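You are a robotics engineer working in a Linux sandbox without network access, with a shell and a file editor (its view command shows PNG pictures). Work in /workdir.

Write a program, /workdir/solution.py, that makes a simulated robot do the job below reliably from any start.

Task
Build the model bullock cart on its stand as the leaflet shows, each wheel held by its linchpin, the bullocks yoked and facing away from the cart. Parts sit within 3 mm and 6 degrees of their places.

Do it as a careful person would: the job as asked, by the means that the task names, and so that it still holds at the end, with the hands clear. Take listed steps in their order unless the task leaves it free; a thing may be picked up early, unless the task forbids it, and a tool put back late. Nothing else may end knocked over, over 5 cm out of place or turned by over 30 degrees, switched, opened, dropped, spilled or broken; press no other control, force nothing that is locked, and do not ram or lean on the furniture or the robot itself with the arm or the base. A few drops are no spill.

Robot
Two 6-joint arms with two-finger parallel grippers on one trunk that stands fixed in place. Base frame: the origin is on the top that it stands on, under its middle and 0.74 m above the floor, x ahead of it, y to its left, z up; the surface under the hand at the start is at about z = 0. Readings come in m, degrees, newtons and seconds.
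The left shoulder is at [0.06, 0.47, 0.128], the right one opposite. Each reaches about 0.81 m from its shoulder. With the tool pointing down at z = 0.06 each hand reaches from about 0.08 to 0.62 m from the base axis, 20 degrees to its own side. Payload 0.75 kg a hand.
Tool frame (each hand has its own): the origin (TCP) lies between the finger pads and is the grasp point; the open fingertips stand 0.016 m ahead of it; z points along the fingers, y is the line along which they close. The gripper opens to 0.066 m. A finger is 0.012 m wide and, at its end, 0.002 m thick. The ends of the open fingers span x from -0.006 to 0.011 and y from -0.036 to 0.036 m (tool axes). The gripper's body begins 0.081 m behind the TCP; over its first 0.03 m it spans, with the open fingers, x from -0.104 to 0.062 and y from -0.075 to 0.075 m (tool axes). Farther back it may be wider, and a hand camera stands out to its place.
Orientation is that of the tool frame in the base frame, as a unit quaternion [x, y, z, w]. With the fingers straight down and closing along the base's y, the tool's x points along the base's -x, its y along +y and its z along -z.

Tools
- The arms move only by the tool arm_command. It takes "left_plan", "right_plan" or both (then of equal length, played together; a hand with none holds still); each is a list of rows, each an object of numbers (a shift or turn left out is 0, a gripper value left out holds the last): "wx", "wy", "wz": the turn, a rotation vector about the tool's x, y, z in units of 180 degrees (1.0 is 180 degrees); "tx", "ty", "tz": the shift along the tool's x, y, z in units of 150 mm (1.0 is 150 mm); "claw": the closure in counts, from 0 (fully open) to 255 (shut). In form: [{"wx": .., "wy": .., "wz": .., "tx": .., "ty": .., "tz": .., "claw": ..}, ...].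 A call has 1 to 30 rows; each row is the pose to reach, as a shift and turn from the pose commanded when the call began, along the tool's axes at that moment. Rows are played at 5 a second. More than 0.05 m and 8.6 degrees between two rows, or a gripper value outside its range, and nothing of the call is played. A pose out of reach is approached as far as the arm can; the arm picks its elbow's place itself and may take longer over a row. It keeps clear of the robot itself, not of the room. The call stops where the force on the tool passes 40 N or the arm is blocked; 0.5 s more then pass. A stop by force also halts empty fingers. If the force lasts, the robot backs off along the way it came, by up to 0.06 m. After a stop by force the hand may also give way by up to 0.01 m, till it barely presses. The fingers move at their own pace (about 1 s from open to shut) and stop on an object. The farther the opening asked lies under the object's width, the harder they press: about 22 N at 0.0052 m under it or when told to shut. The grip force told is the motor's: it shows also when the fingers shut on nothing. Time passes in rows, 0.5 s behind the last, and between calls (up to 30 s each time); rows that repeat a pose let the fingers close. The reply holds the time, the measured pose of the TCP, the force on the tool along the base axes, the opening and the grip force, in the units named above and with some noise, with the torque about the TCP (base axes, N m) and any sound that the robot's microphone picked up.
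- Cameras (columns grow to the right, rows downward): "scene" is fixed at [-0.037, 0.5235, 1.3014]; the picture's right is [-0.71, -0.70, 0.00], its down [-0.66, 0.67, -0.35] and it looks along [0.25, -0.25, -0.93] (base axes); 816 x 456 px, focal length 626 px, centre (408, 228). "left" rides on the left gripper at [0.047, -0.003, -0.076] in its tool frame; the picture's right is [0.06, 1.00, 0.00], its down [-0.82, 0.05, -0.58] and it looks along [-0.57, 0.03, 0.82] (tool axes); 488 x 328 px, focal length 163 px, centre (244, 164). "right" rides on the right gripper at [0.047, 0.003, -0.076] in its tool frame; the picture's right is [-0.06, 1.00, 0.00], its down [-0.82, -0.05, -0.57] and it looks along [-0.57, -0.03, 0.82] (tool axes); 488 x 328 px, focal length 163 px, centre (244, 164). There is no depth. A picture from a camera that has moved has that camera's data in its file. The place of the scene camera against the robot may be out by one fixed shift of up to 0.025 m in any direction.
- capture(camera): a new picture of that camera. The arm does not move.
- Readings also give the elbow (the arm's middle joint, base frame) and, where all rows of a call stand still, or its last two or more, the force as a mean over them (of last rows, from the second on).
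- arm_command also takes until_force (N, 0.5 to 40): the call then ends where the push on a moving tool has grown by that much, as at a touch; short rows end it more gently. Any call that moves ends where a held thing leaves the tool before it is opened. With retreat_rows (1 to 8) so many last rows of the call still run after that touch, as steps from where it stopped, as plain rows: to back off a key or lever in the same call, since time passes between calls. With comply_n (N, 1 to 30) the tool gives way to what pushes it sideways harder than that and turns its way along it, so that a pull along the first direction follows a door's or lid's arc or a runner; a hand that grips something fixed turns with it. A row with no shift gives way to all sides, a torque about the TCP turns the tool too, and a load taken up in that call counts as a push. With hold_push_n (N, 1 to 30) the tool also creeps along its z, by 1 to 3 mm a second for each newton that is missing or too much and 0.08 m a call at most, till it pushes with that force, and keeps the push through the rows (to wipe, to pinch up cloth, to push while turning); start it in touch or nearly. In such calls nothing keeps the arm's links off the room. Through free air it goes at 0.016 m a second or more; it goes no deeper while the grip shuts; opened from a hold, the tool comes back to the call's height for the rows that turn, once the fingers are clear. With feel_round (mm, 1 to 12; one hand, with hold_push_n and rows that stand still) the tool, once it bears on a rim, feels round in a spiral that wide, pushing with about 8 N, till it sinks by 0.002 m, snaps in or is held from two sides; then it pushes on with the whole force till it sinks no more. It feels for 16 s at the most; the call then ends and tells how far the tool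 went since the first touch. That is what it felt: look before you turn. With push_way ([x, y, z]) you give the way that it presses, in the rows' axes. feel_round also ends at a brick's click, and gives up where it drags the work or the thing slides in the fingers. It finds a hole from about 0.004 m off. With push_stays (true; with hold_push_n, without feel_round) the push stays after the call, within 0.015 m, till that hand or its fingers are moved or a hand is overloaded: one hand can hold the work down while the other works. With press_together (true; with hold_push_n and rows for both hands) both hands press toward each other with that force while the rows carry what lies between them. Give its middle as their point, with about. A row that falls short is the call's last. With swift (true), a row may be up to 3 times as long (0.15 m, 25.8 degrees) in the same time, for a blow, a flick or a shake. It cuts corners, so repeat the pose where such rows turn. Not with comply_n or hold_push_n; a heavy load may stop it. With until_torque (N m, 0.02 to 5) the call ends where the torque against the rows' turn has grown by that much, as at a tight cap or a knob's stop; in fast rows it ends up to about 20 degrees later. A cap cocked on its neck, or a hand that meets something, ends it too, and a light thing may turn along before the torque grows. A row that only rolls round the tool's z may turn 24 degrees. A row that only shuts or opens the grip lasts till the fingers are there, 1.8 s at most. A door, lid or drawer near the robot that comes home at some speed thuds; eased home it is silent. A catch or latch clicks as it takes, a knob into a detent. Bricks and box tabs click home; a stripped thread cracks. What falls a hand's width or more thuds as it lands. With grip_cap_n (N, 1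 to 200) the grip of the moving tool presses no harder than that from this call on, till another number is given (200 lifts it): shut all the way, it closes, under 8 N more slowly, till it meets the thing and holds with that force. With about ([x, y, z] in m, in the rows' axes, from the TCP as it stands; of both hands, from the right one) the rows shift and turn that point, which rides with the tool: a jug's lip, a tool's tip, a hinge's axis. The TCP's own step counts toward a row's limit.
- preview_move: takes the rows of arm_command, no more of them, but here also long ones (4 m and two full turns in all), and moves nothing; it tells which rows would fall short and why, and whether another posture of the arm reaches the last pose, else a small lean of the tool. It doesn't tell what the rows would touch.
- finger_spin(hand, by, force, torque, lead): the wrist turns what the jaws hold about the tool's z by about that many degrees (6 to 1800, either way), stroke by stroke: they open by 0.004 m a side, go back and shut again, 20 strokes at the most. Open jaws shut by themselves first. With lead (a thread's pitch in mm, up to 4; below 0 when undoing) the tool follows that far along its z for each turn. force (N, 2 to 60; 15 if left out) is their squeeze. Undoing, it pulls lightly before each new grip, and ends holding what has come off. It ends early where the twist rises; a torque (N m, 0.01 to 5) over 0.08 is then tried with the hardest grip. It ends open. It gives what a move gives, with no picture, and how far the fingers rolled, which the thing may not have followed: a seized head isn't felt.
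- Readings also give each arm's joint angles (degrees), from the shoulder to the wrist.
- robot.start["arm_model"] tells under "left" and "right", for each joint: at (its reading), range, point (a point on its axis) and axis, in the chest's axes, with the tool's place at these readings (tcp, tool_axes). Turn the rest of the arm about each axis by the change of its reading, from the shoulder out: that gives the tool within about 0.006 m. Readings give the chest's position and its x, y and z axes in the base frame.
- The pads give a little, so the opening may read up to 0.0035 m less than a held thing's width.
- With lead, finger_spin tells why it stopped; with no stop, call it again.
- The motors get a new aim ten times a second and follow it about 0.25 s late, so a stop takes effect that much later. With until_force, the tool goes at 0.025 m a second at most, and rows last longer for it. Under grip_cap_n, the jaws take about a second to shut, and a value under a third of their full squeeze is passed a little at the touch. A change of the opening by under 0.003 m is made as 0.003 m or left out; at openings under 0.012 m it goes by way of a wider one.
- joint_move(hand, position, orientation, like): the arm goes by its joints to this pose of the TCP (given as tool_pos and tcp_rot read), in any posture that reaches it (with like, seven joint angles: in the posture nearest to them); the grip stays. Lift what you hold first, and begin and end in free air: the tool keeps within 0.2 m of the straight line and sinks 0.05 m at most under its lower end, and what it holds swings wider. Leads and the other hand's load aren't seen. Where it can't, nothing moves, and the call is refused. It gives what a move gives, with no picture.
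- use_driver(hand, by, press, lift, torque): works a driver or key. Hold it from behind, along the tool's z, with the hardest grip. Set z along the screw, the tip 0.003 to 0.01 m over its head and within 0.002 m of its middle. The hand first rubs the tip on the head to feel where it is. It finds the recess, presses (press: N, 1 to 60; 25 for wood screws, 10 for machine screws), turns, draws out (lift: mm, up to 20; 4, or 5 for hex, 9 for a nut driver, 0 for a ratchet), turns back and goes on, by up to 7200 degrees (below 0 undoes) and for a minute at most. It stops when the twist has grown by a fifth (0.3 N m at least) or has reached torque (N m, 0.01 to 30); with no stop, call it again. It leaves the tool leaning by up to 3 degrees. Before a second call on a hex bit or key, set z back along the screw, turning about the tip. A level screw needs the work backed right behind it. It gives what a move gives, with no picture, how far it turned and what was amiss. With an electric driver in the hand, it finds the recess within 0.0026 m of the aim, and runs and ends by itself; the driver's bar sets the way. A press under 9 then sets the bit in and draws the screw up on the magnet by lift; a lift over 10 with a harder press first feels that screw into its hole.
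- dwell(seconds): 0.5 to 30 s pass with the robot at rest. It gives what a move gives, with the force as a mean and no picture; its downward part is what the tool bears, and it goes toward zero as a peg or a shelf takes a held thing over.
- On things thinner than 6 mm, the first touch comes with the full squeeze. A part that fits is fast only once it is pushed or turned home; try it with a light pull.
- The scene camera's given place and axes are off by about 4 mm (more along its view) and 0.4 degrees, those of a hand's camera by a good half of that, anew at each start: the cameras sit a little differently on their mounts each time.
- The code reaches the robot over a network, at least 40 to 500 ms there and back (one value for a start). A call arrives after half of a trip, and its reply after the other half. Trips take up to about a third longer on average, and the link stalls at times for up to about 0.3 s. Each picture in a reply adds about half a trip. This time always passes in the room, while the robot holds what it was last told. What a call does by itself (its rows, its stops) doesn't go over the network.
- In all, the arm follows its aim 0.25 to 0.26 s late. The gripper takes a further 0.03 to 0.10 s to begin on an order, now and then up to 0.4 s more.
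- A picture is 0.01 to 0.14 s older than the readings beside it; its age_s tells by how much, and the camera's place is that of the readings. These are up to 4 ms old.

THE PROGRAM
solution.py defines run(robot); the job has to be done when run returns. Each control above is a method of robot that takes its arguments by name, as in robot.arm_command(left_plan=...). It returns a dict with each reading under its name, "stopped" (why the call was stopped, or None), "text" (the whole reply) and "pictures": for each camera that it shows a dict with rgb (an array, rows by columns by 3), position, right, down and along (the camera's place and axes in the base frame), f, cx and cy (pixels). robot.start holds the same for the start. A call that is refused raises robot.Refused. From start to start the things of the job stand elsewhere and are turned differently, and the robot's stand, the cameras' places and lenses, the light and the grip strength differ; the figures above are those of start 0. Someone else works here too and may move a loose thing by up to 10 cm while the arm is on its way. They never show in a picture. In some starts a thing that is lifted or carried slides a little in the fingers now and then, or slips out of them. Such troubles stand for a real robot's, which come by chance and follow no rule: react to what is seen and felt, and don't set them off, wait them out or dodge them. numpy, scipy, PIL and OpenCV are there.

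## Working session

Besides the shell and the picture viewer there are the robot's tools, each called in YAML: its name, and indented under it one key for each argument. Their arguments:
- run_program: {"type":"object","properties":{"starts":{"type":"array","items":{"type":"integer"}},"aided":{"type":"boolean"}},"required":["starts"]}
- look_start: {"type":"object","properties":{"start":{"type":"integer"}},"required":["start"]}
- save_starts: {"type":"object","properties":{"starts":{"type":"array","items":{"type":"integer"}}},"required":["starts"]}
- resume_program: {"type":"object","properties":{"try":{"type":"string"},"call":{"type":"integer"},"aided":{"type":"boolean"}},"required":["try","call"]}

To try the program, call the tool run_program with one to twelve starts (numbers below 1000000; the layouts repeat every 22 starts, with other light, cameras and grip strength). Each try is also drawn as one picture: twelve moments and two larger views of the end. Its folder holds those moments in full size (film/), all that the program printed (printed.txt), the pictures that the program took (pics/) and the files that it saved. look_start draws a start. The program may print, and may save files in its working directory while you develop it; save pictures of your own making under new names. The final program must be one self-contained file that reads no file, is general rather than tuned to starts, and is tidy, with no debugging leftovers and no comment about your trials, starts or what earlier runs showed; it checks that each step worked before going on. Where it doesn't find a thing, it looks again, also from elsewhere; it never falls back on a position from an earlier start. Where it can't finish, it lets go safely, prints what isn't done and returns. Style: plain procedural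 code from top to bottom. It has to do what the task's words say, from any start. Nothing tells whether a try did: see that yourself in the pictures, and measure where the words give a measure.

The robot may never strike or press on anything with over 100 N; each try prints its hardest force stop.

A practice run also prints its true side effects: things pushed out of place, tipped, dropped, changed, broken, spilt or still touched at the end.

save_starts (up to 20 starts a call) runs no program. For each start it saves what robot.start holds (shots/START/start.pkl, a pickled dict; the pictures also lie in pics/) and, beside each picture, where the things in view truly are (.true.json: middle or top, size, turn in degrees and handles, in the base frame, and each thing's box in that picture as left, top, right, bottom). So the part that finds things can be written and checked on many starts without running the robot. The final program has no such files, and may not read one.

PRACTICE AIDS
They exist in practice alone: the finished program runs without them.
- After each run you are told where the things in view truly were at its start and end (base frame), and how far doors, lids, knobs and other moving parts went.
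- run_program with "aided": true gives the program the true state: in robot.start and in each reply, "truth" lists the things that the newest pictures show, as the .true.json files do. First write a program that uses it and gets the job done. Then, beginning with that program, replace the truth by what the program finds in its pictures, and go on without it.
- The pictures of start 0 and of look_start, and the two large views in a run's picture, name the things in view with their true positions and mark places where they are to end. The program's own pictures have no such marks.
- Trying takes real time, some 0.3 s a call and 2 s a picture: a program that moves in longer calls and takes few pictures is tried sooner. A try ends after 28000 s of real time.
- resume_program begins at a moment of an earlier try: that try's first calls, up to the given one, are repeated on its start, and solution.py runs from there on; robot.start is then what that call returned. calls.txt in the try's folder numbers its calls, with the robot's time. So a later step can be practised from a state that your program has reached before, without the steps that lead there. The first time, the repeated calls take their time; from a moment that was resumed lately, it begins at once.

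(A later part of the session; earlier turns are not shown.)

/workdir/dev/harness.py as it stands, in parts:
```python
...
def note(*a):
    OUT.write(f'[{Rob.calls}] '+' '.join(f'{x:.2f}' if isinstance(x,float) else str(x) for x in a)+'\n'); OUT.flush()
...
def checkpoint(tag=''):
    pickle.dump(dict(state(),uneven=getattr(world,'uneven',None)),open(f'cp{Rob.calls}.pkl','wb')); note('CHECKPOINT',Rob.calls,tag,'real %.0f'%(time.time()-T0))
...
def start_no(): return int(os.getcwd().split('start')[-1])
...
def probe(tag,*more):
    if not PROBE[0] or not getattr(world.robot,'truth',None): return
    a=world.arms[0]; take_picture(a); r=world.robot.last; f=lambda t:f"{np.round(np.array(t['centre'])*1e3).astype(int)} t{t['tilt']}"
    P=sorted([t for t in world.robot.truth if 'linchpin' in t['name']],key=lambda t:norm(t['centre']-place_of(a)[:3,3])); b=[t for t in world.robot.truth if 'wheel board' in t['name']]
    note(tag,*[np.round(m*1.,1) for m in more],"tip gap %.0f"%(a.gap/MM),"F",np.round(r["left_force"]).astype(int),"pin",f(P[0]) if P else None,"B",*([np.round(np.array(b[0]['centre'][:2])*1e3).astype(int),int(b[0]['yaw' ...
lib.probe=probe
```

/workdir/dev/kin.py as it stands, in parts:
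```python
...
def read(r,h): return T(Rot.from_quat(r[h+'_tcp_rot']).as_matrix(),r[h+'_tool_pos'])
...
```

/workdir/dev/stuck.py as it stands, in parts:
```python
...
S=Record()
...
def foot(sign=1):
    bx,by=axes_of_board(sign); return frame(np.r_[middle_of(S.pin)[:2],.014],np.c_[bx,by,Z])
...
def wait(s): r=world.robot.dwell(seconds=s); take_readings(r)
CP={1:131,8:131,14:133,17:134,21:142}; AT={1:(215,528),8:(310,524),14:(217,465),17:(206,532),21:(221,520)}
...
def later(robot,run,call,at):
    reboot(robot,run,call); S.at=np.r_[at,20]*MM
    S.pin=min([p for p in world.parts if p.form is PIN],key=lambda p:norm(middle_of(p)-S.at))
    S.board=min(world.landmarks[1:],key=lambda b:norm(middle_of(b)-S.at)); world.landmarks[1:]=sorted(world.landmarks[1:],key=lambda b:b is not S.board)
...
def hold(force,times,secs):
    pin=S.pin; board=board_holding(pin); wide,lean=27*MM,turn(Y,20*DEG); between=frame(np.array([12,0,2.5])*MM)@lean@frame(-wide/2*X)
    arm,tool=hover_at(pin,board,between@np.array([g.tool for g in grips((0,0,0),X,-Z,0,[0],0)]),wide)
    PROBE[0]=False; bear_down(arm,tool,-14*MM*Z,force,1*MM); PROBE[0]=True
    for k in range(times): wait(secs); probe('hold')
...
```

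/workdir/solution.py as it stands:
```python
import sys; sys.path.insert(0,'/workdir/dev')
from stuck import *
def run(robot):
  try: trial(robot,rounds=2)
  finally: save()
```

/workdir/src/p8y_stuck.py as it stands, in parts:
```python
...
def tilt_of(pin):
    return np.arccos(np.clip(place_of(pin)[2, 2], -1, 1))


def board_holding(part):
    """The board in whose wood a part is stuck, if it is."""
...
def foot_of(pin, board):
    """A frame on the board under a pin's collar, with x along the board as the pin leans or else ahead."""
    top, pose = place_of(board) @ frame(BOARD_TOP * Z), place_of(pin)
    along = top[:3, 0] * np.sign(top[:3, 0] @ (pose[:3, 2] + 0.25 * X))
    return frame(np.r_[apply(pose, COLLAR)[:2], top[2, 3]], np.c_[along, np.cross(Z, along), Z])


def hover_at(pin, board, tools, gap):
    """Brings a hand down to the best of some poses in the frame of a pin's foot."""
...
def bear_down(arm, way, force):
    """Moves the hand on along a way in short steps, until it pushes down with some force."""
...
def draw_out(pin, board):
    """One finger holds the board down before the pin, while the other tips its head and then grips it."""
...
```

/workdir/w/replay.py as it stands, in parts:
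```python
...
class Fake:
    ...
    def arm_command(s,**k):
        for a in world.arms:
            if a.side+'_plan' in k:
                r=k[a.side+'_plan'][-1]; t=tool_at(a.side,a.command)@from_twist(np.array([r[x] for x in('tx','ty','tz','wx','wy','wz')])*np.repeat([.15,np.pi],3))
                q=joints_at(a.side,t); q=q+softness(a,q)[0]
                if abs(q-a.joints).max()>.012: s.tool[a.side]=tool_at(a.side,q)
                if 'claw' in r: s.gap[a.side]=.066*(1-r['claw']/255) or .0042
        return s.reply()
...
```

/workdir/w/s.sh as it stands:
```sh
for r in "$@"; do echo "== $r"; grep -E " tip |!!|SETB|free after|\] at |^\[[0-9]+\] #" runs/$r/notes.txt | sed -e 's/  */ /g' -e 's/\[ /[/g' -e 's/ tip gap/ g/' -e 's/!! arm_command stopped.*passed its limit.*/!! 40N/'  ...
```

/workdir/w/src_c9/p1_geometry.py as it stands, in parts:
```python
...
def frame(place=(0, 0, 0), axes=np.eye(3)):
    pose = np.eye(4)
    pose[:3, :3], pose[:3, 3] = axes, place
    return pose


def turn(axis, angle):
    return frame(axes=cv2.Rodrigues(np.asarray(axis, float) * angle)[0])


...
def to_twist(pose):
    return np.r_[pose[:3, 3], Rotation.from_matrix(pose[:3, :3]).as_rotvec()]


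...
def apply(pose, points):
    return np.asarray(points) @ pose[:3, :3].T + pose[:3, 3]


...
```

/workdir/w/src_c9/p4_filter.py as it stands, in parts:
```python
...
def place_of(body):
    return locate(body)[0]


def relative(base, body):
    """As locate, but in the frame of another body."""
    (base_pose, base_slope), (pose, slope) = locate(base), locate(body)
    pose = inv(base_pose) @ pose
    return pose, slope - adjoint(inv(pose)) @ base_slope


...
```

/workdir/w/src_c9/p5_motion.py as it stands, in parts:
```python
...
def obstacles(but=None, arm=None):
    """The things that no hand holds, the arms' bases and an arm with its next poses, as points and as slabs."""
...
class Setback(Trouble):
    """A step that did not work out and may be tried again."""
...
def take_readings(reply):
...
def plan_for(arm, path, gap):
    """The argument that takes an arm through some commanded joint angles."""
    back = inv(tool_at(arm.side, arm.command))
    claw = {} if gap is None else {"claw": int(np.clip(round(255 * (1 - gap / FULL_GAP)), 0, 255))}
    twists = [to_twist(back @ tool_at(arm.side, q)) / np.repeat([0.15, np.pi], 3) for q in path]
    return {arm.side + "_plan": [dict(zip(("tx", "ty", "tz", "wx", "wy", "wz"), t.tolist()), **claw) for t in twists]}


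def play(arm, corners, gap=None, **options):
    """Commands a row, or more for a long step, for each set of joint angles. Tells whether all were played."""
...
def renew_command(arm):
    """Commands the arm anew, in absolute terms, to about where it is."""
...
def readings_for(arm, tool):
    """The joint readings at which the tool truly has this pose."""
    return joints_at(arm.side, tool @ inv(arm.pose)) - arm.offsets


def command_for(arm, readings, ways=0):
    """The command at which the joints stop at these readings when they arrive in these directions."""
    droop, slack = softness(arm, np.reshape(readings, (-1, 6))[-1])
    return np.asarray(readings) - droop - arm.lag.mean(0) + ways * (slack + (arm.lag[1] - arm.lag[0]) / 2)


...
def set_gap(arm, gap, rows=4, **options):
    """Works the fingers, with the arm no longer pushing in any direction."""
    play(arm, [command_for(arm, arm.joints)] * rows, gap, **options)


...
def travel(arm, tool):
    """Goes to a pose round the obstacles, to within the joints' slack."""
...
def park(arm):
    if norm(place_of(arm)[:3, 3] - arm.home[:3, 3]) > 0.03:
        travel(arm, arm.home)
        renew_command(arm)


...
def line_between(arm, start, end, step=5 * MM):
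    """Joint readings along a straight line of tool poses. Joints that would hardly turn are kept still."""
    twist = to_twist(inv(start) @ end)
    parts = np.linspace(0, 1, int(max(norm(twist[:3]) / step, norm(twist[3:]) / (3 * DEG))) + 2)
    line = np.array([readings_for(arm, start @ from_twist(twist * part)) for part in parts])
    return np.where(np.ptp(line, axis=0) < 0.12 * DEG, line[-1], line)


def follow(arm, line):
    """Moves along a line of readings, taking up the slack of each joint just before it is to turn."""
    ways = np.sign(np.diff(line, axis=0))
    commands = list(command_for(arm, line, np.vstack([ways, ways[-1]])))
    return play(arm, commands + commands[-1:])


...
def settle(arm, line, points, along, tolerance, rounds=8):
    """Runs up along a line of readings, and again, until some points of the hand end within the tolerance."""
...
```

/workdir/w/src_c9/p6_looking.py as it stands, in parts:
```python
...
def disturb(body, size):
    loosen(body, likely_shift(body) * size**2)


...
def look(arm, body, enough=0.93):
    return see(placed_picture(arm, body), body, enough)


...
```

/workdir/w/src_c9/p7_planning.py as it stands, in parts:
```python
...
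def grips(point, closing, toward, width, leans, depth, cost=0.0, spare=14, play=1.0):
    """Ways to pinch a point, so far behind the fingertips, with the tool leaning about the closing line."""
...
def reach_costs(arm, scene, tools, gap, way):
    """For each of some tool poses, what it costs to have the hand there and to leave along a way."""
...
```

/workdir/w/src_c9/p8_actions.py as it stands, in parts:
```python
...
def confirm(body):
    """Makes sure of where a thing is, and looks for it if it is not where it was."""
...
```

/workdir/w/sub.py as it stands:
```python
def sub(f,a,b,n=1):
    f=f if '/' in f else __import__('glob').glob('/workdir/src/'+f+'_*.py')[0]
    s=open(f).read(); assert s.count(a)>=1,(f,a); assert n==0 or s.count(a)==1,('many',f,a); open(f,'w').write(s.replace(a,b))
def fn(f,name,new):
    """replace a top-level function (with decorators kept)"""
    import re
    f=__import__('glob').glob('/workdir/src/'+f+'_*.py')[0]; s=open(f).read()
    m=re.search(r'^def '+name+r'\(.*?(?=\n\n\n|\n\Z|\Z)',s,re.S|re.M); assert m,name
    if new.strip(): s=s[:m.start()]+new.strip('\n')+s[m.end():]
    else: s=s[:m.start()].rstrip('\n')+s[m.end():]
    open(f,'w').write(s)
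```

```bash
cd /workdir; python3 - <<'EOF'
import sys; sys.path.insert(0,'w')
from sub import *
fn('p8y','hover_at','''def hover_at(pin, board, tools, gap):
    """Brings a hand, along its fingers, to the better of two poses in the frame of a pin's foot."""
    def tool(out):
        return foot_of(pin, board) @ tools[choice] @ frame(-out * MM * Z)

    scene, way = obstacles(pin), -(foot_of(pin, board) @ tools[0])[:3, 2] * 25 * MM
    costs = np.array([reach_costs(arm, scene, foot_of(pin, board) @ tools, gap, way) for arm in world.arms])
    if np.isinf(costs.min()):
        raise Setback("no room to work the %s loose" % pin.name)
    side, choice = np.unravel_index(costs.argmin(), costs.shape)
    arm = world.arms[side]
    park(arm.other)
    set_gap(arm, max(gap, 12 * MM))
    travel(arm, tool(36))
    settle(arm, line_between(arm, tool(36), tool(26)), FINGERTIPS, 0.6, 1.5 * MM, 3)
    if look(arm, pin) is False:
        raise Setback("the %s is not where it was" % pin.name)
    set_gap(arm, gap)
    settle(arm, line_between(arm, tool(20), tool(0)), FINGERTIPS, 0.8, 0.7 * MM, 4)
    note("# hover", choice, costs[side], to_twist(inv(tool(0)) @ place_of(arm)) * U6)
    return arm
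''')
fn('p8y','work_fingers','''def nip(arm, closing, lift):
    """Shuts the fingers for a moment, while the one at the front stays where it is, and lifts what they hold."""
    shift = readings_for(arm, frame(closing * (arm.gap - 12 * MM) / 2) @ place_of(arm)) - arm.joints
    rise = readings_for(arm, place_of(arm) @ frame(-lift * Z)) - arm.joints
    moves = [([shift] * 3, 6 * MM), (np.linspace(0, rise, 8), 6 * MM), ([-shift] * 3, arm.gap)]
    for steps, gap in moves if lift else moves[::2]:
        reply = world.robot.arm_command(**plan_for(arm, arm.command + steps, gap))
        note("# nip", reply["left_finger_gap"] / MM, reply["left_force"])
    take_readings(reply)
    renew_command(arm)
''')
fn('p8y','draw_out','''def draw_out(pin, board):
    """One finger holds the board down before the pin, while the other tips its head and then grips it."""
    wide, lean = 26 * MM, turn(Y, 35 * DEG)
    between = frame(np.array([5.5, 0, 2.5]) * MM) @ lean @ frame(-wide / 2 * X)
    arm = hover_at(pin, board, between @ np.array([grip.tool for grip in grips((0, 0, 0), X, -Z, 0, [0], 0)]), wide)
    closing = (foot_of(pin, board) @ lean)[:3, 0]
    for _ in range(8):
        bear_down(arm, -12 * MM * Z, 17)
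        risen = relative(board, pin)[0][2, 3] > BOARD_TOP - 5 * MM
        if risen or tilt_of(pin) < 8 * DEG:
            nip(arm, closing, 15 * MM * risen)
            disturb(pin, 2)
        else:
            world.robot.dwell(seconds=6)
        disturb(pin, 1.5)
        disturb(board, 1)
        seen = look(arm, pin)
        probe("hold", bool(seen), relative(board, pin)[0][:3, 3] / MM, tilt_of(pin) / DEG)  # dev
        if risen or not seen or tilt_of(pin) < 8 * DEG:
            break
    shift(arm, -35 * MM * place_of(arm)[:3, 2])
    probe("off")  # dev
''')
EOF
sed -i 's/rounds=2/rounds=3/' solution.py
```

```text
(no output)
```

resume_program:
  try: "042_start21"
  call: 142
  aided: true

```text
start 21: the program ran to its end; ended at 540 s after 158 calls; force stops 4, the hardest at 44 N; side effects: none; picture: runs/068_start21/film.png
truly, at the start (base frame, m): cart stand middle [0.306, 0.183, 0.04], turned -90.0 degrees; cart wheel middle [0.405, 0.525, 0.044], turned 0.0 degrees; brass linchpin middle [0.221, 0.52, 0.02], turned 51.0 degrees; cart side rail middle [0.377, -0.121, 0.026], turned -92.0 degrees; cart wheel middle [0.405, 0.45, 0.044], turned 0.0 degrees; brass linchpin middle [0.193, 0.476, 0.006], turned -12.0 degrees; cart side rail middle [0.374, -0.176, 0.026], turned -92.0 degrees; white toy bullock middle [0.394, 0.37, 0.047], turned -90.0 degrees; black toy bullock middle [0.378, -0.062, 0.047], turned -92.0 degrees; cart bed middle [0.316, 0.006, 0.035], turned -92.0 degrees; cart yoke middle [0.227, -0.12, 0.027], turned -92.0 degrees; green peg doll middle [0.251, 0.627, 0.021], turned -111.0 degrees; cart body board middle [0.309, -0.074, 0.011], turned -92.0 degrees; green cloth middle [0.388, -0.278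, 0.024], its own corners [[0.388, -0.267, 0.001], [0.304, -0.326, 0.002], [0.439, -0.246, 0.033], [0.515, -0.295, 0.001]], 17% lying open; cart leaflet middle [0.605, 0.209, 0.133], turned -90.0 degrees; yellow plug middle [0.259, -0.392, 0.02], turned -90.0 degrees
truly, at the end (base frame, m): cart stand middle [0.308, 0.18, 0.04], turned -91.0 degrees; cart wheel middle [0.374, 0.223, 0.057], turned 179.0 degrees; brass linchpin middle [0.21, 0.485, 0.02], turned 107.0 degrees; cart side rail middle [0.377, -0.121, 0.026], turned -92.0 degrees; cart wheel middle [0.372, 0.135, 0.057], turned 179.0 degrees; brass linchpin middle [0.193, 0.476, 0.006], turned -12.0 degrees; cart side rail middle [0.374, -0.176, 0.026], turned -92.0 degrees; white toy bullock middle [0.409, 0.354, 0.047], turned -84.0 degrees; black toy bullock middle [0.378, -0.062, 0.047], turned -92.0 degrees; cart bed middle [0.316, 0.006, 0.035], turned -92.0 degrees; cart yoke middle [0.227, -0.12, 0.027], turned -92.0 degrees; green peg doll middle [0.251, 0.627, 0.021], turned -111.0 degrees; cart wheel board middle [0.351, 0.429, 0.007], turned -84.0 degrees; yellow plug middle [0.259, -0.434, 0.02], turned -90.0 degrees; yellow plug middle [0.259, -0.392, 0.02], turned -90.0 degrees; green plug middle [0.259, -0.476, 0.02], turned -90.0 degrees
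```

```bash
cd /workdir; sh w/s.sh 068_start21; cat src/p6x_search.py
```

```text
== 068_start21
[144] # stuck [-123.99 70.05 1.23] 0.27
[152] # hover 0 [0.77 0.77] [0.22 -0.23 -0.16 0.07 -0.04 -0.08]
[157] down g 25 F [6 -1 18] pin [221 520 20] t0 B [345 450] -90
[158] # nip 14.30 [-4.9, -2.7, 24.4]
[159] !! 40N
[159] # nip 24.10 [0.1, 0.3, 6.9]
[162] hold 1.00 [-126. 70.6 1.4] 9.20 g 15 F [0 1 0] pin [218 517 20] t8 B [342 449] -89
[164] !! arm_command stopped in row 1 (left hand): the held thing left the tool; the commanded pose is now the measured one t
[166] down g 14 F [3 1 0] pin [219 509 20] t7 B [346 444] -88
[169] hold 1.00 [-124.5 72.4 2.9] 6.70 g 14 F [1 0 1] pin [219 509 20] t7 B [346 444] -88
[171] off g 14 F [1 1 -6] pin [219 509 20] t7 B [346 444] -88
[176] found [226.9 506.6 20.9] 13.60 g 14 F [1 2 4] pin [219 509 20] t7 B [346 444] -88
[178] # stuck [-126.56 70.4 1.9 ] 7.85
[186] # hover 0 [0.78 0.78] [0.56 -0.06 0.19 0.1 0. -0.2 ]
[191] down g 25 F [1 0 18] pin [215 508 20] t1 B [346 444] -88
[192] # nip 14.10 [-7.6, -0.8, 26.3]
[193] !! 40N
[193] # nip 23.30 [1.6, -0.5, 7.8]
[196] hold 1.00 [-130.3 70.2 1.7] 11.40 g 15 F [-4 1 -2] pin [214 506 20] t10 B [344 442] -87
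[199] !! arm_command stopped in row 1 (left hand): the held thing left the tool; the commanded pose is now the measured one t
[201] down g 13 F [0 -1 -2] pin [215 499 20] t9 B [348 437] -87
[204] hold 1.00 [-137. 70.7 3.1] 21.10 g 13 F [0 0 -1] pin [213 499 20] t21 B [348 437] -87
[210] !! 40N
[212] down g 13 F [2 0 -1] pin [214 500 20] t21 B [349 437] -87
[215] hold 1.00 [-137.8 70.2 2.3] 20.60 g 13 F [2 0 0] pin [214 500 20] t21 B [349 437] -87
[218] down g 13 F [-9 -4 27] pin [214 501 20] t21 B [349 438] -87
[221] hold 1.00 [-137.8 70.5 2.4] 20.70 g 13 F [2 0 0] pin [214 501 20] t21 B [349 438] -87
[222] down g 13 F [2 0 0] pin [214 501 20] t21 B [349 438] -87
[225] hold 1.00 [-137.7 70.4 2.4] 20.60 g 13 F [1 1 0] pin [214 501 20] t21 B [349 438] -87
[226] down g 13 F [1 1 0] pin [214 501 20] t21 B [349 438] -87
[229] hold 1.00 [-137.7 70.7 2.5] 20.90 g 13 F [0 0 -1] pin [214 501 20] t21 B [349 438] -87
[230] down g 13 F [0 0 -1] pin [214 501 20] t21 B [349 438] -87
[233] hold 1.00 [-137.6 70.2 2.4] 20.60 g 13 F [0 -1 0] pin [214 501 20] t20 B [349 438] -87
[234] down g 13 F [0 -1 0] pin [214 501 20] t20 B [349 438] -87
[237] hold 1.00 [-137.7 70.1 2.4] 20.80 g 13 F [0 0 0] pin [214 501 20] t20 B [348 438] -87
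[239] off g 13 F [2 0 -7] pin [214 500 20] t21 B [349 437] -87
[244] found [223. 499.1 22.5] 26.00 g 13 F [8 4 1] pin [214 500 20] t25 B [349 437] -87
[246] # stuck [-138.4 71.38 5.2 ] 25.39
[254] # hover 0 [0.79 0.79] [0. 0.33 -0.44 0.02 0.08 0.13]
[259] down g 25 F [3 -3 18] pin [214 500 20] t25 B [348 437] -87
[262] hold 1.00 [-138.1 71.5 5.4] 26.00 g 25 F [2 -3 19] pin [214 500 20] t27 B [348 437] -87
[263] down g 25 F [2 -3 19] pin [214 500 20] t27 B [348 437] -87
[266] hold 1.00 [-138.3 71.4 6.3] 27.10 g 25 F [2 -3 21] pin [214 500 20] t28 B [348 437] -87
[267] down g 25 F [2 -3 21] pin [214 500 20] t28 B [348 437] -87
[270] hold 1.00 [-138.4 71.3 7.6] 29.00 g 25 F [2 -2 20] pin [213 500 20] t28 B [348 437] -87
[271] down g 25 F [2 -2 20] pin [213 500 20] t28 B [348 437] -87
[274] hold 1.00 [-138.1 71.4 7.7] 28.60 g 25 F [2 -1 21] pin [213 500 20] t28 B [348 437] -87
[275] down g 25 F [2 -1 21] pin [213 500 20] t28 B [348 437] -87
[278] hold 1.00 [-139.5 71. 6.3] 28.80 g 25 F [2 -1 20] pin [213 500 20] t28 B [348 437] -87
[279] down g 25 F [2 -1 20] pin [213 500 20] t28 B [348 437] -87
[282] hold 1.00 [-139.5 70.9 5.9] 28.60 g 25 F [2 -2 20] pin [213 500 20] t28 B [348 437] -87
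[283] down g 25 F [2 -2 20] pin [213 500 20] t28 B [348 437] -87
[286] hold 1.00 [-137.7 70.5 12.5] 32.10 g 25 F [2 -2 20] pin [213 500 20] t27 B [348 437] -87
[287] down g 25 F [2 -2 20] pin [213 500 20] t27 B [348 437] -87
[288] !! 40N
[288] # nip 10.90 [1.6, 2.2, 19.0]
[289] # nip 5.70 [-1.6, -0.4, -5.6]
[290] # nip 24.60 [7.7, 0.1, -3.4]
[293] hold 1.00 [-134.3 75.4 17.6] 27.40 g 25 F [0 0 2] pin [210 485 20] t18 B [351 429] -84
[295] off g 25 F [0 0 -7] pin [210 485 20] t18 B [351 429] -84
[300] found [213.8 484.2 21.2] 39.00 g 25 F [0 0 3] pin [210 485 20] t18 B [351 429] -84


# ---------------------------------------------------------------- finding things

WORK_AREA = np.array([(0.08, -0.34), (0.56, 0.72)])
SPOTS = np.array([(x, y, 0.02) for k, y in enumerate(np.linspace(-0.22, 0.62, 7)) for x in (0.21, 0.38)[::(-1) ** k]])
# The boards raise or sink what lies on them by about this much from a middle height.
SUPPORT = 10 * MM


def resting_poses(form, twins, rests):
    """The distinct ways in which a shape may lie on a level top, with its middle over the origin."""
    poses = []
    for rest, spin in itertools.product(rests, ROUND):
        axes = spin @ from_twist(np.r_[0, 0, 0, rest] * DEG)
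        if all(abs((axes @ twins - other)[:, :3, :3]).max((1, 2)).min() > 0.01 for other in poses):
            lowest = apply(axes, form.corners)[:, 2].min()
            poses.append(frame(-apply(axes, form.middle) * (1, 1, 0) - lowest * Z) @ axes)
    return poses


def rays_through(picture, uv):
    return np.c_[(uv - picture.centre) / picture.f, np.ones(len(uv))]


def places_by_colour(picture, body, height, size):
    """Places at a height that the picture shows near the body's chief colour, where nothing known has it."""
    camera = place_of(picture.arm.camera)
    mask = likeness(picture, body.form.solids[0].paint, 0.7) > 0.5
    rays = rays_through(picture, np.c_[columns, rows])
    ways = rays @ camera[:3, :3].T
    reach = (camera[2, 3] / np.maximum(-ways[:, 2], 0.01))[:, None]
    spots = (camera[:3, 3] + ways * reach)[:, :2]
    free = np.flatnonzero(((spots > WORK_AREA[0] - 0.05) & (spots < WORK_AREA[1] + 0.05)).all(1))
    for other in world.arms + world.things:
        if other.known and (other.form is body.form or other not in world.landmarks):
            free = free[~hidden(other.form, inv(camera) @ place_of(other), (rays * reach)[free], 2.5 / picture.f)]
    mask = np.zeros(mask.shape, np.uint8)
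    mask[rows[free], columns[free]] = 1
    step = int(np.clip(size / 9, 1, 6))
    rows, columns = np.nonzero(cv2.dilate(mask, np.ones((int(0.7 * size) | 1,) * 2))[::step, ::step])
    ways = unit(rays_through(picture, step * np.c_[columns, rows])) @ camera[:3, :3].T
    places = camera[:3, 3] + ways * ((camera[2, 3] - height) / np.maximum(-ways[:, 2], 0.01))[:, None]
    near = norm(places - camera[:3, 3], axis=1) < 0.3 + 4 * body.form.radius
    return places[near & ((places[:, :2] > WORK_AREA[0]) & (places[:, :2] < WORK_AREA[1])).all(1)]


def tossed_poses(part):
    """Some of the ways in which a part that fell may lie, leaning on other things or on top of them."""
    chance, poses = world.chance, []
    for rest in chance.choice(part.rests, 150):
        middle = apply(rest, part.form.middle)
        lean = from_twist(np.r_[0, 0, 0, chance.normal(size=3) * chance.uniform(5, 35) * DEG])
        poses.append(frame(middle + chance.choice([0.01, 0.03, 0.07]) * Z) @ lean @ frame(-middle) @ rest)
    return poses


def sightings(picture, body, rests):
    """A few poses, well apart, at which a picture may show a thing that rests in one of some ways."""
    camera, form, found = place_of(picture.arm.camera), body.form, []
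    view, floor = inv(camera), SUPPORT * (body in world.parts)
    heights = np.round([apply(rest, form.middle)[2] for rest in rests], 3)
    for height in set(heights):
        size = picture.f * form.radius / max(camera[2, 3] - max(height - 0.04, 0), 0.05)
        blur = int(np.clip(size / 12 + 0.5, 1, 5))
        places = places_by_colour(picture, body, floor + height, size) - height * Z
        cells = np.unique(np.round(unit(places - camera[:3, 3])[:, :2] / 0.35), axis=0, return_inverse=True)[1].ravel()
        for cell, rest in itertools.product(set(cells), np.array(rests)[heights == height]):
            here = places[cells == cell]
            edges = outline(picture, form, view @ frame(here.mean(0)) @ rest, [own_hand(picture.arm)])
            if len(edges.uv) > 15:
                moves = np.tile(frame(), (len(here), 1, 1))
                moves[:, :3, 3] = (here - here.mean(0)) @ camera[:3, :3]
                scores = (merits(picture, thinned(edges, 100), moves, blur) - CHANCE_MERIT) * edges.weight.sum() ** 0.25
                found += [(scores[k], frame(here[k]) @ rest) for k in np.argsort(-scores)[:3]]
    poses, corners, apart = [], form.corners[::len(form.corners) // 8], 0.45 * form.radius
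    for _, pose in sorted(found, key=lambda pair: -pair[0]):
        if all(norm(apply(pose, corners) - apply(other, corners), axis=1).max() > apart for other in poses):
            poses.append(pose)
        if len(poses) == 5:
            break
    return poses


def recall(postures):
    """Puts the arms, in thought, as they were when a picture was taken."""
    for arm, (joints, form) in zip(world.arms, postures):
        set_joints(arm, joints)
        arm.form = form


def put_at_rest(body, pose, lean, mm, degrees):
    tilt, sunk = (lean, 6 + 0.6 * lean) if body in world.parts else (0.05, 0.3)
    put(body, pose, spread((mm, mm, sunk), (tilt, tilt, degrees)))


@lru_cache(300)
def guesses(picture, body, lean):
    """The best sightings of a thing in a picture, each with its fit; lean is how many degrees off level it may lie."""
    recall(picture.postures)
    found = []
    for pose in sightings(picture, body, body.rests if lean < 10 else tossed_poses(body)):
        put_at_rest(body, pose, lean, 3 + 0.04 * body.form.radius / MM, max(lean, 6))
        fit = fit_body(picture, body) if share_in_view(picture, body) > 0.55 else None
        if fit and fit.evidence > -0.4:
            found.append(Record(picture=picture, pose=pose, fit=fit, promise=fit.evidence * fit.merit + 1))
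    return sorted(found, key=lambda guess: -guess.promise)[:3]


def try_out(body, guess, pictures, lean):
    """Takes a guess for true and follows it through the other pictures. Gives the evidence of each."""
    recall(guess.picture.postures)
    put_at_rest(body, guess.pose, lean, 40, 20)
    take_fit(guess.picture, body, guess.fit)
    loose, evidence, shown = body in world.parts, [guess.fit.evidence], []
    for picture in pictures:
        recall(picture.postures)
        share, distance = share_in_view(picture, body), norm(middle_of(body) - place_of(picture.arm.camera)[:3, 3])
        if picture is not guess.picture and share > (0.6 if loose else 0.3) and distance < 0.3 + 3 * body.form.radius:
            shown.append((distance / share, picture))
    for _, picture in sorted(shown, key=itemgetter(0))[:4 if loose else 11]:
        recall(picture.postures)
        fit = fit_body(picture, body)
        if fit:
            evidence.append(fit.evidence)
            if is_sound(fit) and (loose or fit.merit > 0.6):
                take_fit(picture, body, fit)
    log_try(body, guess, evidence)
    return np.array(evidence)


def beliefs():
    return world.doubt.copy(), [dict(vars(body)) for body in world.bodies]


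def believe(doubt, bodies):
    world.doubt = doubt.copy()
    for body, values in zip(world.bodies, bodies):
        vars(body).update(values)


def is_double(body):
    """Whether a thing has been put where another one of its kind is."""
    for other in world.things:
        if other.form is body.form and other.known and other is not body:
            apart = cKDTree(body.cover[:, :3]).query(apply(relative(body, other)[0], other.cover[:, :3]))[0]
            return (apart < 2.5 * MM + 0.03 * body.form.radius).mean() > 0.3
    return False


def identify(body, pictures, lean):
    """Puts a thing where some pictures bear out that it is. Failing that, gives the places worth a closer look."""
    now, before, trials = postures(), beliefs(), []
    found = [guess for picture in pictures for guess in guesses(picture, body, lean)]
    for guess in sorted(found, key=lambda guess: -guess.promise)[:8 if body in world.parts else 4]:
        believe(*before)
        evidence = try_out(body, guess, pictures, lean) - 9 * is_double(body)
        guess.promise = 0.85 * min(guess.promise, evidence.sum() + 1)
        trials.append(Record(evidence=evidence, place=middle_of(body), beliefs=beliefs()))
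    trials.sort(key=lambda trial: -trial.evidence.sum())
    best = np.sort(trials[0].evidence)[::-1] if trials else []
    sure = len(best) > 1 and best[0] > 1 and best[1] > 0.5 and best.mean() > 0.4
    believe(*(trials[0].beliefs if sure else before))
    body.known, body.disputed = sure, sure and best[-1] < -1.5
    note("identify", body.name, body.known, best, trials[0].place / MM if trials else "")
    recall(now)
    return [trial.place for trial in trials if trial.evidence.sum() > 0]


def pictures_of(point, arms, distance):
    """A picture of a point from above, with the first of some arms that gets there."""
    for arm in arms:
        with suppress(Setback):
            tools = views_of(arm, point, (distance, distance + 0.04), 0, 40)[0][:25]
            if len(tools):
                park(arm.other)
            if travel_to_any(arm, world.chance.permutation(tools)[:3]):
                return [take_picture(arm)]
    return []


def keep_above_the_unknown():
    heights = [apply(rest, body.form.corners)[:, 2].max() for body in world.landmarks + world.parts
               for rest in body.rests if not body.known]
    world.floor = max(heights, default=0) + SUPPORT


def find(body, pictures):
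    """Looks from ever more places, adding to the pictures, until a thing is found."""
    body.known, looked, last = False, [-9 * Z], np.clip(middle_of(body), (*WORK_AREA[0], 0), (*WORK_AREA[1], 0.05))
    keep_above_the_unknown()
    for attempt in range(60):
        hunches = identify(body, pictures, (2, 6, 12)[attempt % 3] if attempt > 3 and body in world.parts else 2)
        if body.known:
            break
        hunches = [hunch for hunch in hunches if (norm(looked - hunch, axis=1) < 0.02).sum() < 3]
        if hunches and attempt % 4 < 3:
            point, distance = hunches[0], world.floor + 0.1
        else:
            spots = np.vstack([last, SPOTS])
            visits = (norm(spots[:, None] - looked, axis=2) < 1e-6).sum(1)
            point, distance = spots[np.argmin(0.3 * visits + norm(spots - last, axis=1))], 0.2
        looked.append(point)
        pictures += pictures_of(point, free_arms(point), distance)
    world.floor, body.misses = 0, 0
    if not body.known:
        raise Defeat("the %s is nowhere to be seen" % body.name)


def forget():
    """Drops what earlier pictures told, except how the finished parts sit."""
    world.doubt *= np.kron(np.eye(len(world.doubt) // 6), np.ones((6, 6)))
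    for arm in world.arms:
        arm.offsets, arm.camera.pose = np.zeros(6), MOUNTS[arm.side]
        world.doubt[arm.offset_slot, arm.offset_slot] = READING_DOUBT
        world.doubt[arm.camera.slot, arm.camera.slot] = MOUNT_DOUBT
    for body in world.things:
        body.known = body in world.parts and body.done


def tour():
    """Pictures of the whole table from both hands, whose cameras first measure their own fingers."""
    keep_above_the_unknown()
    pictures = []
    for arm in world.arms:
        for gap in (20 * MM, FULL_GAP):
            set_gap(arm, gap)
            picture = take_picture(arm)
            see(picture, arm, 0)
        pictures.append(picture)
    left, right = world.arms
    for arm, spots in ((right, SPOTS[SPOTS[:, 1] < 0.25][::-1]), (left, SPOTS[SPOTS[:, 1] > 0.05])):
        for spot in spots:
            pictures += pictures_of(spot, [arm], 0.23)
    return pictures


def survey():
    """Finds the stand, the boards and the loose parts. If the pictures disagree, a thing has moved: it starts anew."""
    for _ in range(3):
        forget()
        pictures = tour()
        for mark in world.landmarks:
            find(mark, pictures)
        if not any(mark.disputed for mark in world.landmarks):
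            break
        say("survey disputed")
    # The leaflet leans away behind all three, and other things lie to either side of them.
    corners = np.vstack([apply(place_of(mark), mark.form.corners) for mark in world.landmarks])
    world.span = corners[:, 1].min() - 0.02, corners[:, 1].max() + 0.06
    put(world.leaflet, frame((corners[:, 0].max() + 0.01, middle_of(world.stand)[1], 0)), spread(1, 1))
    for part in sorted(world.parts, key=lambda part: -part.form.radius):
        if not part.done:
            find(part, pictures)
    # Where the parts lie now, the boards have slots and rests.
    taken = [apply(place_of(part), part.cover[:, :3])[:, :2] for part in world.parts]
    world.uneven = cKDTree(np.vstack(taken + [world.uneven.data]))
```

```bash
cd /workdir; cat >> dev/stuck.py <<'EOF'
def squeeze(robot,d=5.5,lean=35,wide=26*MM,force=16):
    n=start_no(); later(robot,f'042_start{n}',CP[n],AT[n]); pin=S.pin; confirm(pin); board=board_holding(pin)
    L=turn(Y,lean*DEG); start=frame(np.array([d,0,2.5])*MM)@L@frame(-wide/2*X)
    arm=hover_at(pin,board,start@np.array([g.tool for g in grips((0,0,0),X,-Z,0,[0],0)]),wide)
    closing=(foot_of(pin,board)@L)[:3,0]
    bear_down(arm,-12*MM*Z,force); checkpoint('down')
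    step=readings_for(arm,frame(closing*5*MM)@place_of(arm))-arm.joints
    play(arm,[arm.command+step],5*MM); probe('shut')
    for k in range(10):
        wait(.5 if k<4 else 2); probe('dwell')
        if arm.gap<9*MM: break
    for k in range(3):
        if arm.gap<20*MM: set_gap(arm,wide); probe('open')
    bear_down(arm,-10*MM*Z,18)
    for _ in range(6):
        wait(7); probe("hold")
    checkpoint('held')
    shift(arm,-35*MM*place_of(arm)[:3,2]); probe('off'); checkpoint('end')
EOF
sed -i 's/trial(robot,rounds=3)/squeeze(robot)/' solution.py
```

```text
(no output)
```

resume_program:
  try: "042_start21"
  call: 142
  aided: true

```text
start 21: the program ran to its end; ended at 375 s after 47 calls; force stops 2, the hardest at 40 N; side effects: cart board left is still touched; cart pin is still touched; picture: runs/069_start21/film.png
truly, at the start (base frame, m): cart stand middle [0.306, 0.183, 0.04], turned -90.0 degrees; cart wheel middle [0.405, 0.525, 0.044], turned 0.0 degrees; brass linchpin middle [0.221, 0.52, 0.02], turned 51.0 degrees; cart side rail middle [0.377, -0.121, 0.026], turned -92.0 degrees; cart wheel middle [0.405, 0.45, 0.044], turned 0.0 degrees; brass linchpin middle [0.193, 0.476, 0.006], turned -12.0 degrees; cart side rail middle [0.374, -0.176, 0.026], turned -92.0 degrees; white toy bullock middle [0.394, 0.37, 0.047], turned -90.0 degrees; black toy bullock middle [0.378, -0.062, 0.047], turned -92.0 degrees; cart bed middle [0.316, 0.006, 0.035], turned -92.0 degrees; cart yoke middle [0.227, -0.12, 0.027], turned -92.0 degrees; green peg doll middle [0.251, 0.627, 0.021], turned -111.0 degrees; cart body board middle [0.309, -0.074, 0.011], turned -92.0 degrees; green cloth middle [0.388, -0.278, 0.024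], its own corners [[0.388, -0.267, 0.001], [0.304, -0.326, 0.002], [0.439, -0.246, 0.033], [0.515, -0.295, 0.001]], 17% lying open; cart leaflet middle [0.605, 0.209, 0.133], turned -90.0 degrees; yellow plug middle [0.259, -0.392, 0.02], turned -90.0 degrees
truly, at the end (base frame, m): cart stand middle [0.308, 0.18, 0.04], turned -91.0 degrees; cart wheel middle [0.374, 0.223, 0.057], turned 179.0 degrees; brass linchpin middle [0.215, 0.537, 0.02], turned 46.0 degrees; cart side rail middle [0.377, -0.121, 0.026], turned -92.0 degrees; cart wheel middle [0.372, 0.135, 0.057], turned 179.0 degrees; brass linchpin middle [0.17, 0.479, 0.006], turned 174.0 degrees; cart side rail middle [0.374, -0.176, 0.026], turned -92.0 degrees; white toy bullock middle [0.379, 0.372, 0.047], turned -95.0 degrees; black toy bullock middle [0.378, -0.062, 0.047], turned -92.0 degrees; cart bed middle [0.316, 0.006, 0.035], turned -92.0 degrees; cart yoke middle [0.227, -0.12, 0.027], turned -92.0 degrees; green peg doll middle [0.251, 0.627, 0.021], turned -111.0 degrees; cart wheel board middle [0.337, 0.456, 0.007], turned -95.0 degrees; yellow plug middle [0.259, -0.434, 0.02], turned -90.0 degrees; yellow plug middle [0.259, -0.392, 0.02], turned -90.0 degrees; green plug middle [0.259, -0.476, 0.02], turned -90.0 degrees
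```

```bash
cd /workdir; sh w/s.sh 069_start21
```

```text
== 069_start21
[150] # hover 0 [0.77 0.77] [-0.25 -0.08 -0.45 0.2 -0.12 -0.41]
[154] down g 25 F [6 0 18] pin [221 520 20] t1 B [345 450] -90
[156] shut g 15 F [-5 -3 18] pin [221 520 20] t6 B [344 450] -90
[157] !! dwell stopped (left hand): the force on the tool passed its limit at 40 N (the readings are from after the stop); th
[158] dwell g 12 F [4 2 19] pin [225 523 19] t9 B [350 452] -90
[160] dwell g 12 F [-1 1 0] pin [223 526 20] t8 B [346 451] -92
[162] dwell g 12 F [-1 -2 1] pin [222 527 20] t9 B [344 450] -93
[163] !! dwell stopped (left hand): the force on the tool passed its limit at 40 N (the readings are from after the stop); th
[164] dwell g 0 F [0 0 -1] pin [216 537 20] t9 B [336 456] -95
[166] open g 26 F [6 4 -2] pin [215 537 20] t4 B [336 456] -95
[174] down g 25 F [-12 -4 23] pin [215 537 20] t1 B [336 456] -95
[176] hold g 25 F [-10 -2 24] pin [215 537 20] t0 B [336 456] -95
[178] hold g 25 F [-10 -1 24] pin [215 537 20] t0 B [337 456] -95
[180] hold g 25 F [-11 -1 24] pin [215 537 20] t1 B [337 456] -95
[182] hold g 25 F [-9 -1 23] pin [215 537 20] t1 B [337 456] -95
[184] hold g 25 F [-11 -1 24] pin [215 537 20] t0 B [337 456] -95
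[186] hold g 25 F [-9 -2 24] pin [215 537 20] t1 B [337 456] -95
[187] !! arm_command None t: 373.5 left hand out of reach, approached as far as the arm can: row 3 (row 3: the arm would meet
[189] off g 26 F [3 1 -3] pin [215 537 20] t0 B [337 456] -95
```

```bash
cd /workdir; sed -i "s/np.round(np.array(b\[0\]\['centre'\]\[:2\])\*1e3).astype(int),int(b\[0\]\['yaw'\])\]/np.round(np.array(b[0]['centre'])*1e3).astype(int),int(b[0]['yaw'])]/" dev/harness.py; cat >> dev/stuck.py <<'EOF'
def hang(robot,cap=5,across=True,lean=0,h=11):
    n=start_no(); later(robot,f'042_start{n}',CP[n],AT[n]); pin=S.pin; confirm(pin); board=board_holding(pin)
    G=grips((0,0,h),Y,-Z,0,[-lean],0) if across else grips((0,0,h),turn(Y,lean*DEG)[:3,0],-turn(Y,lean*DEG)[:3,2],0,[0],0)
    arm=hover_at(pin,board,np.array([g.tool for g in G]),21*MM); checkpoint('at'); probe('at')
    set_gap(arm,0,10,grip_cap_n=cap); probe('shut'); wait(2); probe('dwell')
    for k in range(6):
        if arm.gap<6*MM: break
        follow(arm,arm.joints-np.outer((0,1,2,3),dip(arm,place_of(arm)))); probe('up',apply(place_of(arm),FINGERTIPS)[0]/MM)
        wait(10); probe('dwell')
    set_gap(arm,.021,grip_cap_n=200); shift(arm,35*MM*Z); probe('off'); checkpoint('end')
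EOF
sed -i 's/squeeze(robot)/hang(robot)/' solution.py
```

```text
(no output)
```

resume_program:
  try: "042_start21"
  call: 142
  aided: true

```text
start 21: the program ran to its end; ended at 329 s after 23 calls; force stops 0; side effects: none; picture: runs/070_start21/film.png
truly, at the start (base frame, m): cart stand middle [0.306, 0.183, 0.04], turned -90.0 degrees; cart wheel middle [0.405, 0.525, 0.044], turned 0.0 degrees; brass linchpin middle [0.221, 0.52, 0.02], turned 51.0 degrees; cart side rail middle [0.377, -0.121, 0.026], turned -92.0 degrees; cart wheel middle [0.405, 0.45, 0.044], turned 0.0 degrees; brass linchpin middle [0.193, 0.476, 0.006], turned -12.0 degrees; cart side rail middle [0.374, -0.176, 0.026], turned -92.0 degrees; white toy bullock middle [0.394, 0.37, 0.047], turned -90.0 degrees; black toy bullock middle [0.378, -0.062, 0.047], turned -92.0 degrees; cart bed middle [0.316, 0.006, 0.035], turned -92.0 degrees; cart yoke middle [0.227, -0.12, 0.027], turned -92.0 degrees; green peg doll middle [0.251, 0.627, 0.021], turned -111.0 degrees; cart body board middle [0.309, -0.074, 0.011], turned -92.0 degrees; green cloth middle [0.388, -0.278, 0.024], its own corners [[0.388, -0.267, 0.001], [0.304, -0.326, 0.002], [0.439, -0.246, 0.033], [0.515, -0.295, 0.001]], 17% lying open; cart leaflet middle [0.605, 0.209, 0.133], turned -90.0 degrees; yellow plug middle [0.259, -0.392, 0.02], turned -90.0 degrees
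truly, at the end (base frame, m): cart stand middle [0.308, 0.18, 0.04], turned -91.0 degrees; cart wheel middle [0.374, 0.223, 0.057], turned 179.0 degrees; brass linchpin middle [0.21, 0.52, 0.02], turned 51.0 degrees; cart side rail middle [0.377, -0.121, 0.026], turned -92.0 degrees; cart wheel middle [0.372, 0.135, 0.057], turned 179.0 degrees; brass linchpin middle [0.187, 0.477, 0.006], turned -12.0 degrees; cart side rail middle [0.374, -0.176, 0.026], turned -92.0 degrees; white toy bullock middle [0.383, 0.369, 0.047], turned -89.0 degrees; black toy bullock middle [0.378, -0.062, 0.047], turned -92.0 degrees; cart bed middle [0.316, 0.006, 0.035], turned -92.0 degrees; cart yoke middle [0.227, -0.12, 0.027], turned -92.0 degrees; green peg doll middle [0.251, 0.627, 0.021], turned -111.0 degrees; cart wheel board middle [0.334, 0.449, 0.007], turned -90.0 degrees; yellow plug middle [0.259, -0.434, 0.02], turned -90.0 degrees; yellow plug middle [0.259, -0.392, 0.02], turned -90.0 degrees; green plug middle [0.259, -0.476, 0.02], turned -90.0 degrees
```

```bash
cd /workdir; sh w/s.sh 070_start21
```

```text
== 070_start21
[153] # hover 0 [0.04 0.28] [-0.04 -0.75 -0.11 -0.02 0.07 0.26]
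[154] at g 21 F [0 -1 5] pin [221 520 20] t0 B [345 450 7] -90
[156] shut g 12 F [7 1 0] pin [218 519 20] t1 B [342 449 7] -90
[158] dwell g 12 F [3 2 0] pin [216 519 20] t1 B [340 449 7] -90
[160] up [229.8 518.3 26.9] g 12 F [7 2 -8] pin [215 521 20] t0 B [339 449 7] -91
[162] dwell g 0 F [0 0 -1] pin [210 520 20] t0 B [334 449 7] -90
[165] off g 21 F [0 0 -6] pin [210 520 20] t0 B [334 449 7] -90
```

```bash
cd /workdir; python3 - <<'EOF'
s=open('dev/stuck.py').read()
s=s.replace("""    play(arm,[arm.command+step],5*MM); probe('shut')
    for k in range(10):
        wait(.5 if k<4 else 2); probe('dwell')
        if arm.gap<9*MM: break
    for k in range(3):
        if arm.gap<20*MM: set_gap(arm,wide); probe('open')
    bear_down(arm,-10*MM*Z,18)
    for _ in range(6):""","""    play(arm,[arm.command+step*k/6 for k in range(1,7)],0,grip_cap_n=7); probe('shut')
    for cap in (7,7,10,10,10,13,13,13,16,16,16):
        ok=play(arm,[arm.command]*15,0,grip_cap_n=cap); probe('cap',cap)
        if arm.gap<9*MM or not ok: break
    for k in range(3):
        if arm.gap<20*MM: set_gap(arm,wide); probe('open')
    bear_down(arm,-10*MM*Z,18)
    for _ in range(3):""")
open('dev/stuck.py','w').write(s)
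EOF
sed -i 's/hang(robot)/squeeze(robot)/' solution.py
```

```text
(no output)
```

resume_program:
  try: "042_start21"
  call: 142
  aided: true

```text
start 21: the program ran to its end; ended at 351 s after 34 calls; force stops 1, the hardest at 40 N; side effects: none; picture: runs/071_start21/film.png
truly, at the start (base frame, m): cart stand middle [0.306, 0.183, 0.04], turned -90.0 degrees; cart wheel middle [0.405, 0.525, 0.044], turned 0.0 degrees; brass linchpin middle [0.221, 0.52, 0.02], turned 51.0 degrees; cart side rail middle [0.377, -0.121, 0.026], turned -92.0 degrees; cart wheel middle [0.405, 0.45, 0.044], turned 0.0 degrees; brass linchpin middle [0.193, 0.476, 0.006], turned -12.0 degrees; cart side rail middle [0.374, -0.176, 0.026], turned -92.0 degrees; white toy bullock middle [0.394, 0.37, 0.047], turned -90.0 degrees; black toy bullock middle [0.378, -0.062, 0.047], turned -92.0 degrees; cart bed middle [0.316, 0.006, 0.035], turned -92.0 degrees; cart yoke middle [0.227, -0.12, 0.027], turned -92.0 degrees; green peg doll middle [0.251, 0.627, 0.021], turned -111.0 degrees; cart body board middle [0.309, -0.074, 0.011], turned -92.0 degrees; green cloth middle [0.388, -0.278, 0.024], its own corners [[0.388, -0.267, 0.001], [0.304, -0.326, 0.002], [0.439, -0.246, 0.033], [0.515, -0.295, 0.001]], 17% lying open; cart leaflet middle [0.605, 0.209, 0.133], turned -90.0 degrees; yellow plug middle [0.259, -0.392, 0.02], turned -90.0 degrees
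truly, at the end (base frame, m): cart stand middle [0.308, 0.18, 0.04], turned -91.0 degrees; cart wheel middle [0.374, 0.223, 0.057], turned 179.0 degrees; brass linchpin middle [0.218, 0.504, 0.02], turned 54.0 degrees; cart side rail middle [0.377, -0.121, 0.026], turned -92.0 degrees; cart wheel middle [0.372, 0.135, 0.057], turned 179.0 degrees; brass linchpin middle [0.193, 0.476, 0.006], turned -12.0 degrees; cart side rail middle [0.374, -0.176, 0.026], turned -92.0 degrees; white toy bullock middle [0.401, 0.363, 0.047], turned -87.0 degrees; black toy bullock middle [0.378, -0.062, 0.047], turned -92.0 degrees; cart bed middle [0.316, 0.006, 0.035], turned -92.0 degrees; cart yoke middle [0.227, -0.12, 0.027], turned -92.0 degrees; green peg doll middle [0.251, 0.627, 0.021], turned -111.0 degrees; cart wheel board middle [0.348, 0.441, 0.007], turned -87.0 degrees; yellow plug middle [0.259, -0.434, 0.02], turned -90.0 degrees; yellow plug middle [0.259, -0.392, 0.02], turned -90.0 degrees; green plug middle [0.259, -0.476, 0.02], turned -90.0 degrees
```

```bash
cd /workdir; sh w/s.sh 071_start21
```

```text
== 071_start21
[153] # hover 0 [0.77 0.77] [-0.09 0.25 -0.13 -0.17 0.12 0.13]
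[157] down g 25 F [5 0 18] pin [221 520 20] t0 B [345 450 7] -90
[158] !! 40N
[160] shut g 15 F [-5 0 4] pin [218 520 20] t10 B [342 451 7] -90
[161] !! arm_command stopped in row 15 (left hand): the held thing left the tool; the commanded pose is now the measured one 
[163] cap 7.00 g 0 F [1 -1 -1] pin [219 504 20] t8 B [348 441 7] -87
[165] open g 24 F [1 1 10] pin [218 504 20] t0 B [348 441 7] -87
[168] down g 24 F [-3 -1 19] pin [218 504 20] t1 B [348 441 7] -87
[170] hold g 24 F [-3 -2 18] pin [218 504 20] t1 B [348 441 7] -87
[172] hold g 24 F [-4 -1 18] pin [218 504 20] t0 B [348 441 7] -87
[174] hold g 24 F [-4 -1 19] pin [218 504 20] t0 B [348 441 7] -87
[176] off g 26 F [1 0 -6] pin [218 504 20] t0 B [348 441 7] -87
```

```bash
cd /workdir; cat >> dev/stuck.py <<'EOF'
def twist(robot,d=6.5,lean=18,wide=21*MM,sweep=27,tight=13):
    n=start_no(); later(robot,f'042_start{n}',CP[n],AT[n]); pin=S.pin; confirm(pin); board=board_holding(pin)
    L=turn(Y,lean*DEG); start=frame(np.array([d,0,2.5])*MM)@L@frame(-wide/2*X)
    arm=hover_at(pin,board,start@np.array([g.tool for g in grips((0,0,0),X,-Z,0,[0],0)]),wide); checkpoint('at'); probe('at')
    P=foot_of(pin,board)@frame(2.75*MM*X); here=place_of(arm)
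    line=np.array([readings_for(arm,P@turn(Y,a*DEG)@inv(P)@here) for a in np.linspace(0,sweep,5)])
    C=list(command_for(arm,line,np.sign(line[-1]-line[0])))
    plan=plan_for(arm,C[:1]+C+C[-1:]*3,tight*MM)
    for row in plan['left_plan'][-2:]: row['claw']=int(255*(1-24/66))
    r=world.robot.arm_command(**plan); take_readings(r); arm.command=C[-1]
    if r['stopped']: renew_command(arm)
    probe('turned',to_twist(inv(here)@place_of(arm))*U6)
    for k in range(3):
        if arm.gap<20*MM: set_gap(arm,24*MM); probe('open')
    wait(3); probe('waited'); checkpoint('turned')
    bear_down(arm,-10*MM*Z,18)
    for _ in range(6):
        wait(7); probe("hold")
    checkpoint('held')
    shift(arm,-35*MM*place_of(arm)[:3,2]); probe('off'); checkpoint('end')
EOF
sed -i 's/squeeze(robot)/twist(robot)/' solution.py
```

```text
(no output)
```

resume_program:
  try: "042_start21"
  call: 142
  aided: true

```text
start 21: the program ran to its end; ended at 362 s after 34 calls; force stops 1, the hardest at 40 N; side effects: none; picture: runs/072_start21/film.png
truly, at the start (base frame, m): cart stand middle [0.306, 0.183, 0.04], turned -90.0 degrees; cart wheel middle [0.405, 0.525, 0.044], turned 0.0 degrees; brass linchpin middle [0.221, 0.52, 0.02], turned 51.0 degrees; cart side rail middle [0.377, -0.121, 0.026], turned -92.0 degrees; cart wheel middle [0.405, 0.45, 0.044], turned 0.0 degrees; brass linchpin middle [0.193, 0.476, 0.006], turned -12.0 degrees; cart side rail middle [0.374, -0.176, 0.026], turned -92.0 degrees; white toy bullock middle [0.394, 0.37, 0.047], turned -90.0 degrees; black toy bullock middle [0.378, -0.062, 0.047], turned -92.0 degrees; cart bed middle [0.316, 0.006, 0.035], turned -92.0 degrees; cart yoke middle [0.227, -0.12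, 0.027], turned -92.0 degrees; green peg doll middle [0.251, 0.627, 0.021], turned -111.0 degrees; cart body board middle [0.309, -0.074, 0.011], turned -92.0 degrees; green cloth middle [0.388, -0.278, 0.024], its own corners [[0.388, -0.267, 0.001], [0.304, -0.326, 0.002], [0.439, -0.246, 0.033], [0.515, -0.295, 0.001]], 17% lying open; cart leaflet middle [0.605, 0.209, 0.133], turned -90.0 degrees; yellow plug middle [0.259, -0.392, 0.02], turned -90.0 degrees
truly, at the end (base frame, m): cart stand middle [0.308, 0.18, 0.04], turned -91.0 degrees; cart wheel middle [0.374, 0.223, 0.057], turned 179.0 degrees; brass linchpin middle [0.22, 0.52, 0.02], turned 51.0 degrees; cart side rail middle [0.377, -0.121, 0.026], turned -92.0 degrees; cart wheel middle [0.372, 0.135, 0.057], turned 179.0 degrees; brass linchpin middle [0.193, 0.476, 0.006], turned -12.0 degrees; cart side rail middle [0.374, -0.176, 0.026], turned -92.0 degrees; white toy bullock middle [0.394, 0.37, 0.047], turned -90.0 degrees; black toy bullock middle [0.378, -0.062, 0.047], turned -92.0 degrees; cart bed middle [0.316, 0.006, 0.035], turned -92.0 degrees; cart yoke middle [0.227, -0.12, 0.027], turned -92.0 degrees; green peg doll middle [0.251, 0.627, 0.021], turned -111.0 degrees; cart wheel board middle [0.344, 0.45, 0.007], turned -90.0 degrees; yellow plug middle [0.259, -0.434, 0.02], turned -90.0 degrees; yellow plug middle [0.259, -0.392, 0.02], turned -90.0 degrees; white plug middle [0.259, 0.704, 0.02], turned -90.0 degrees
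```

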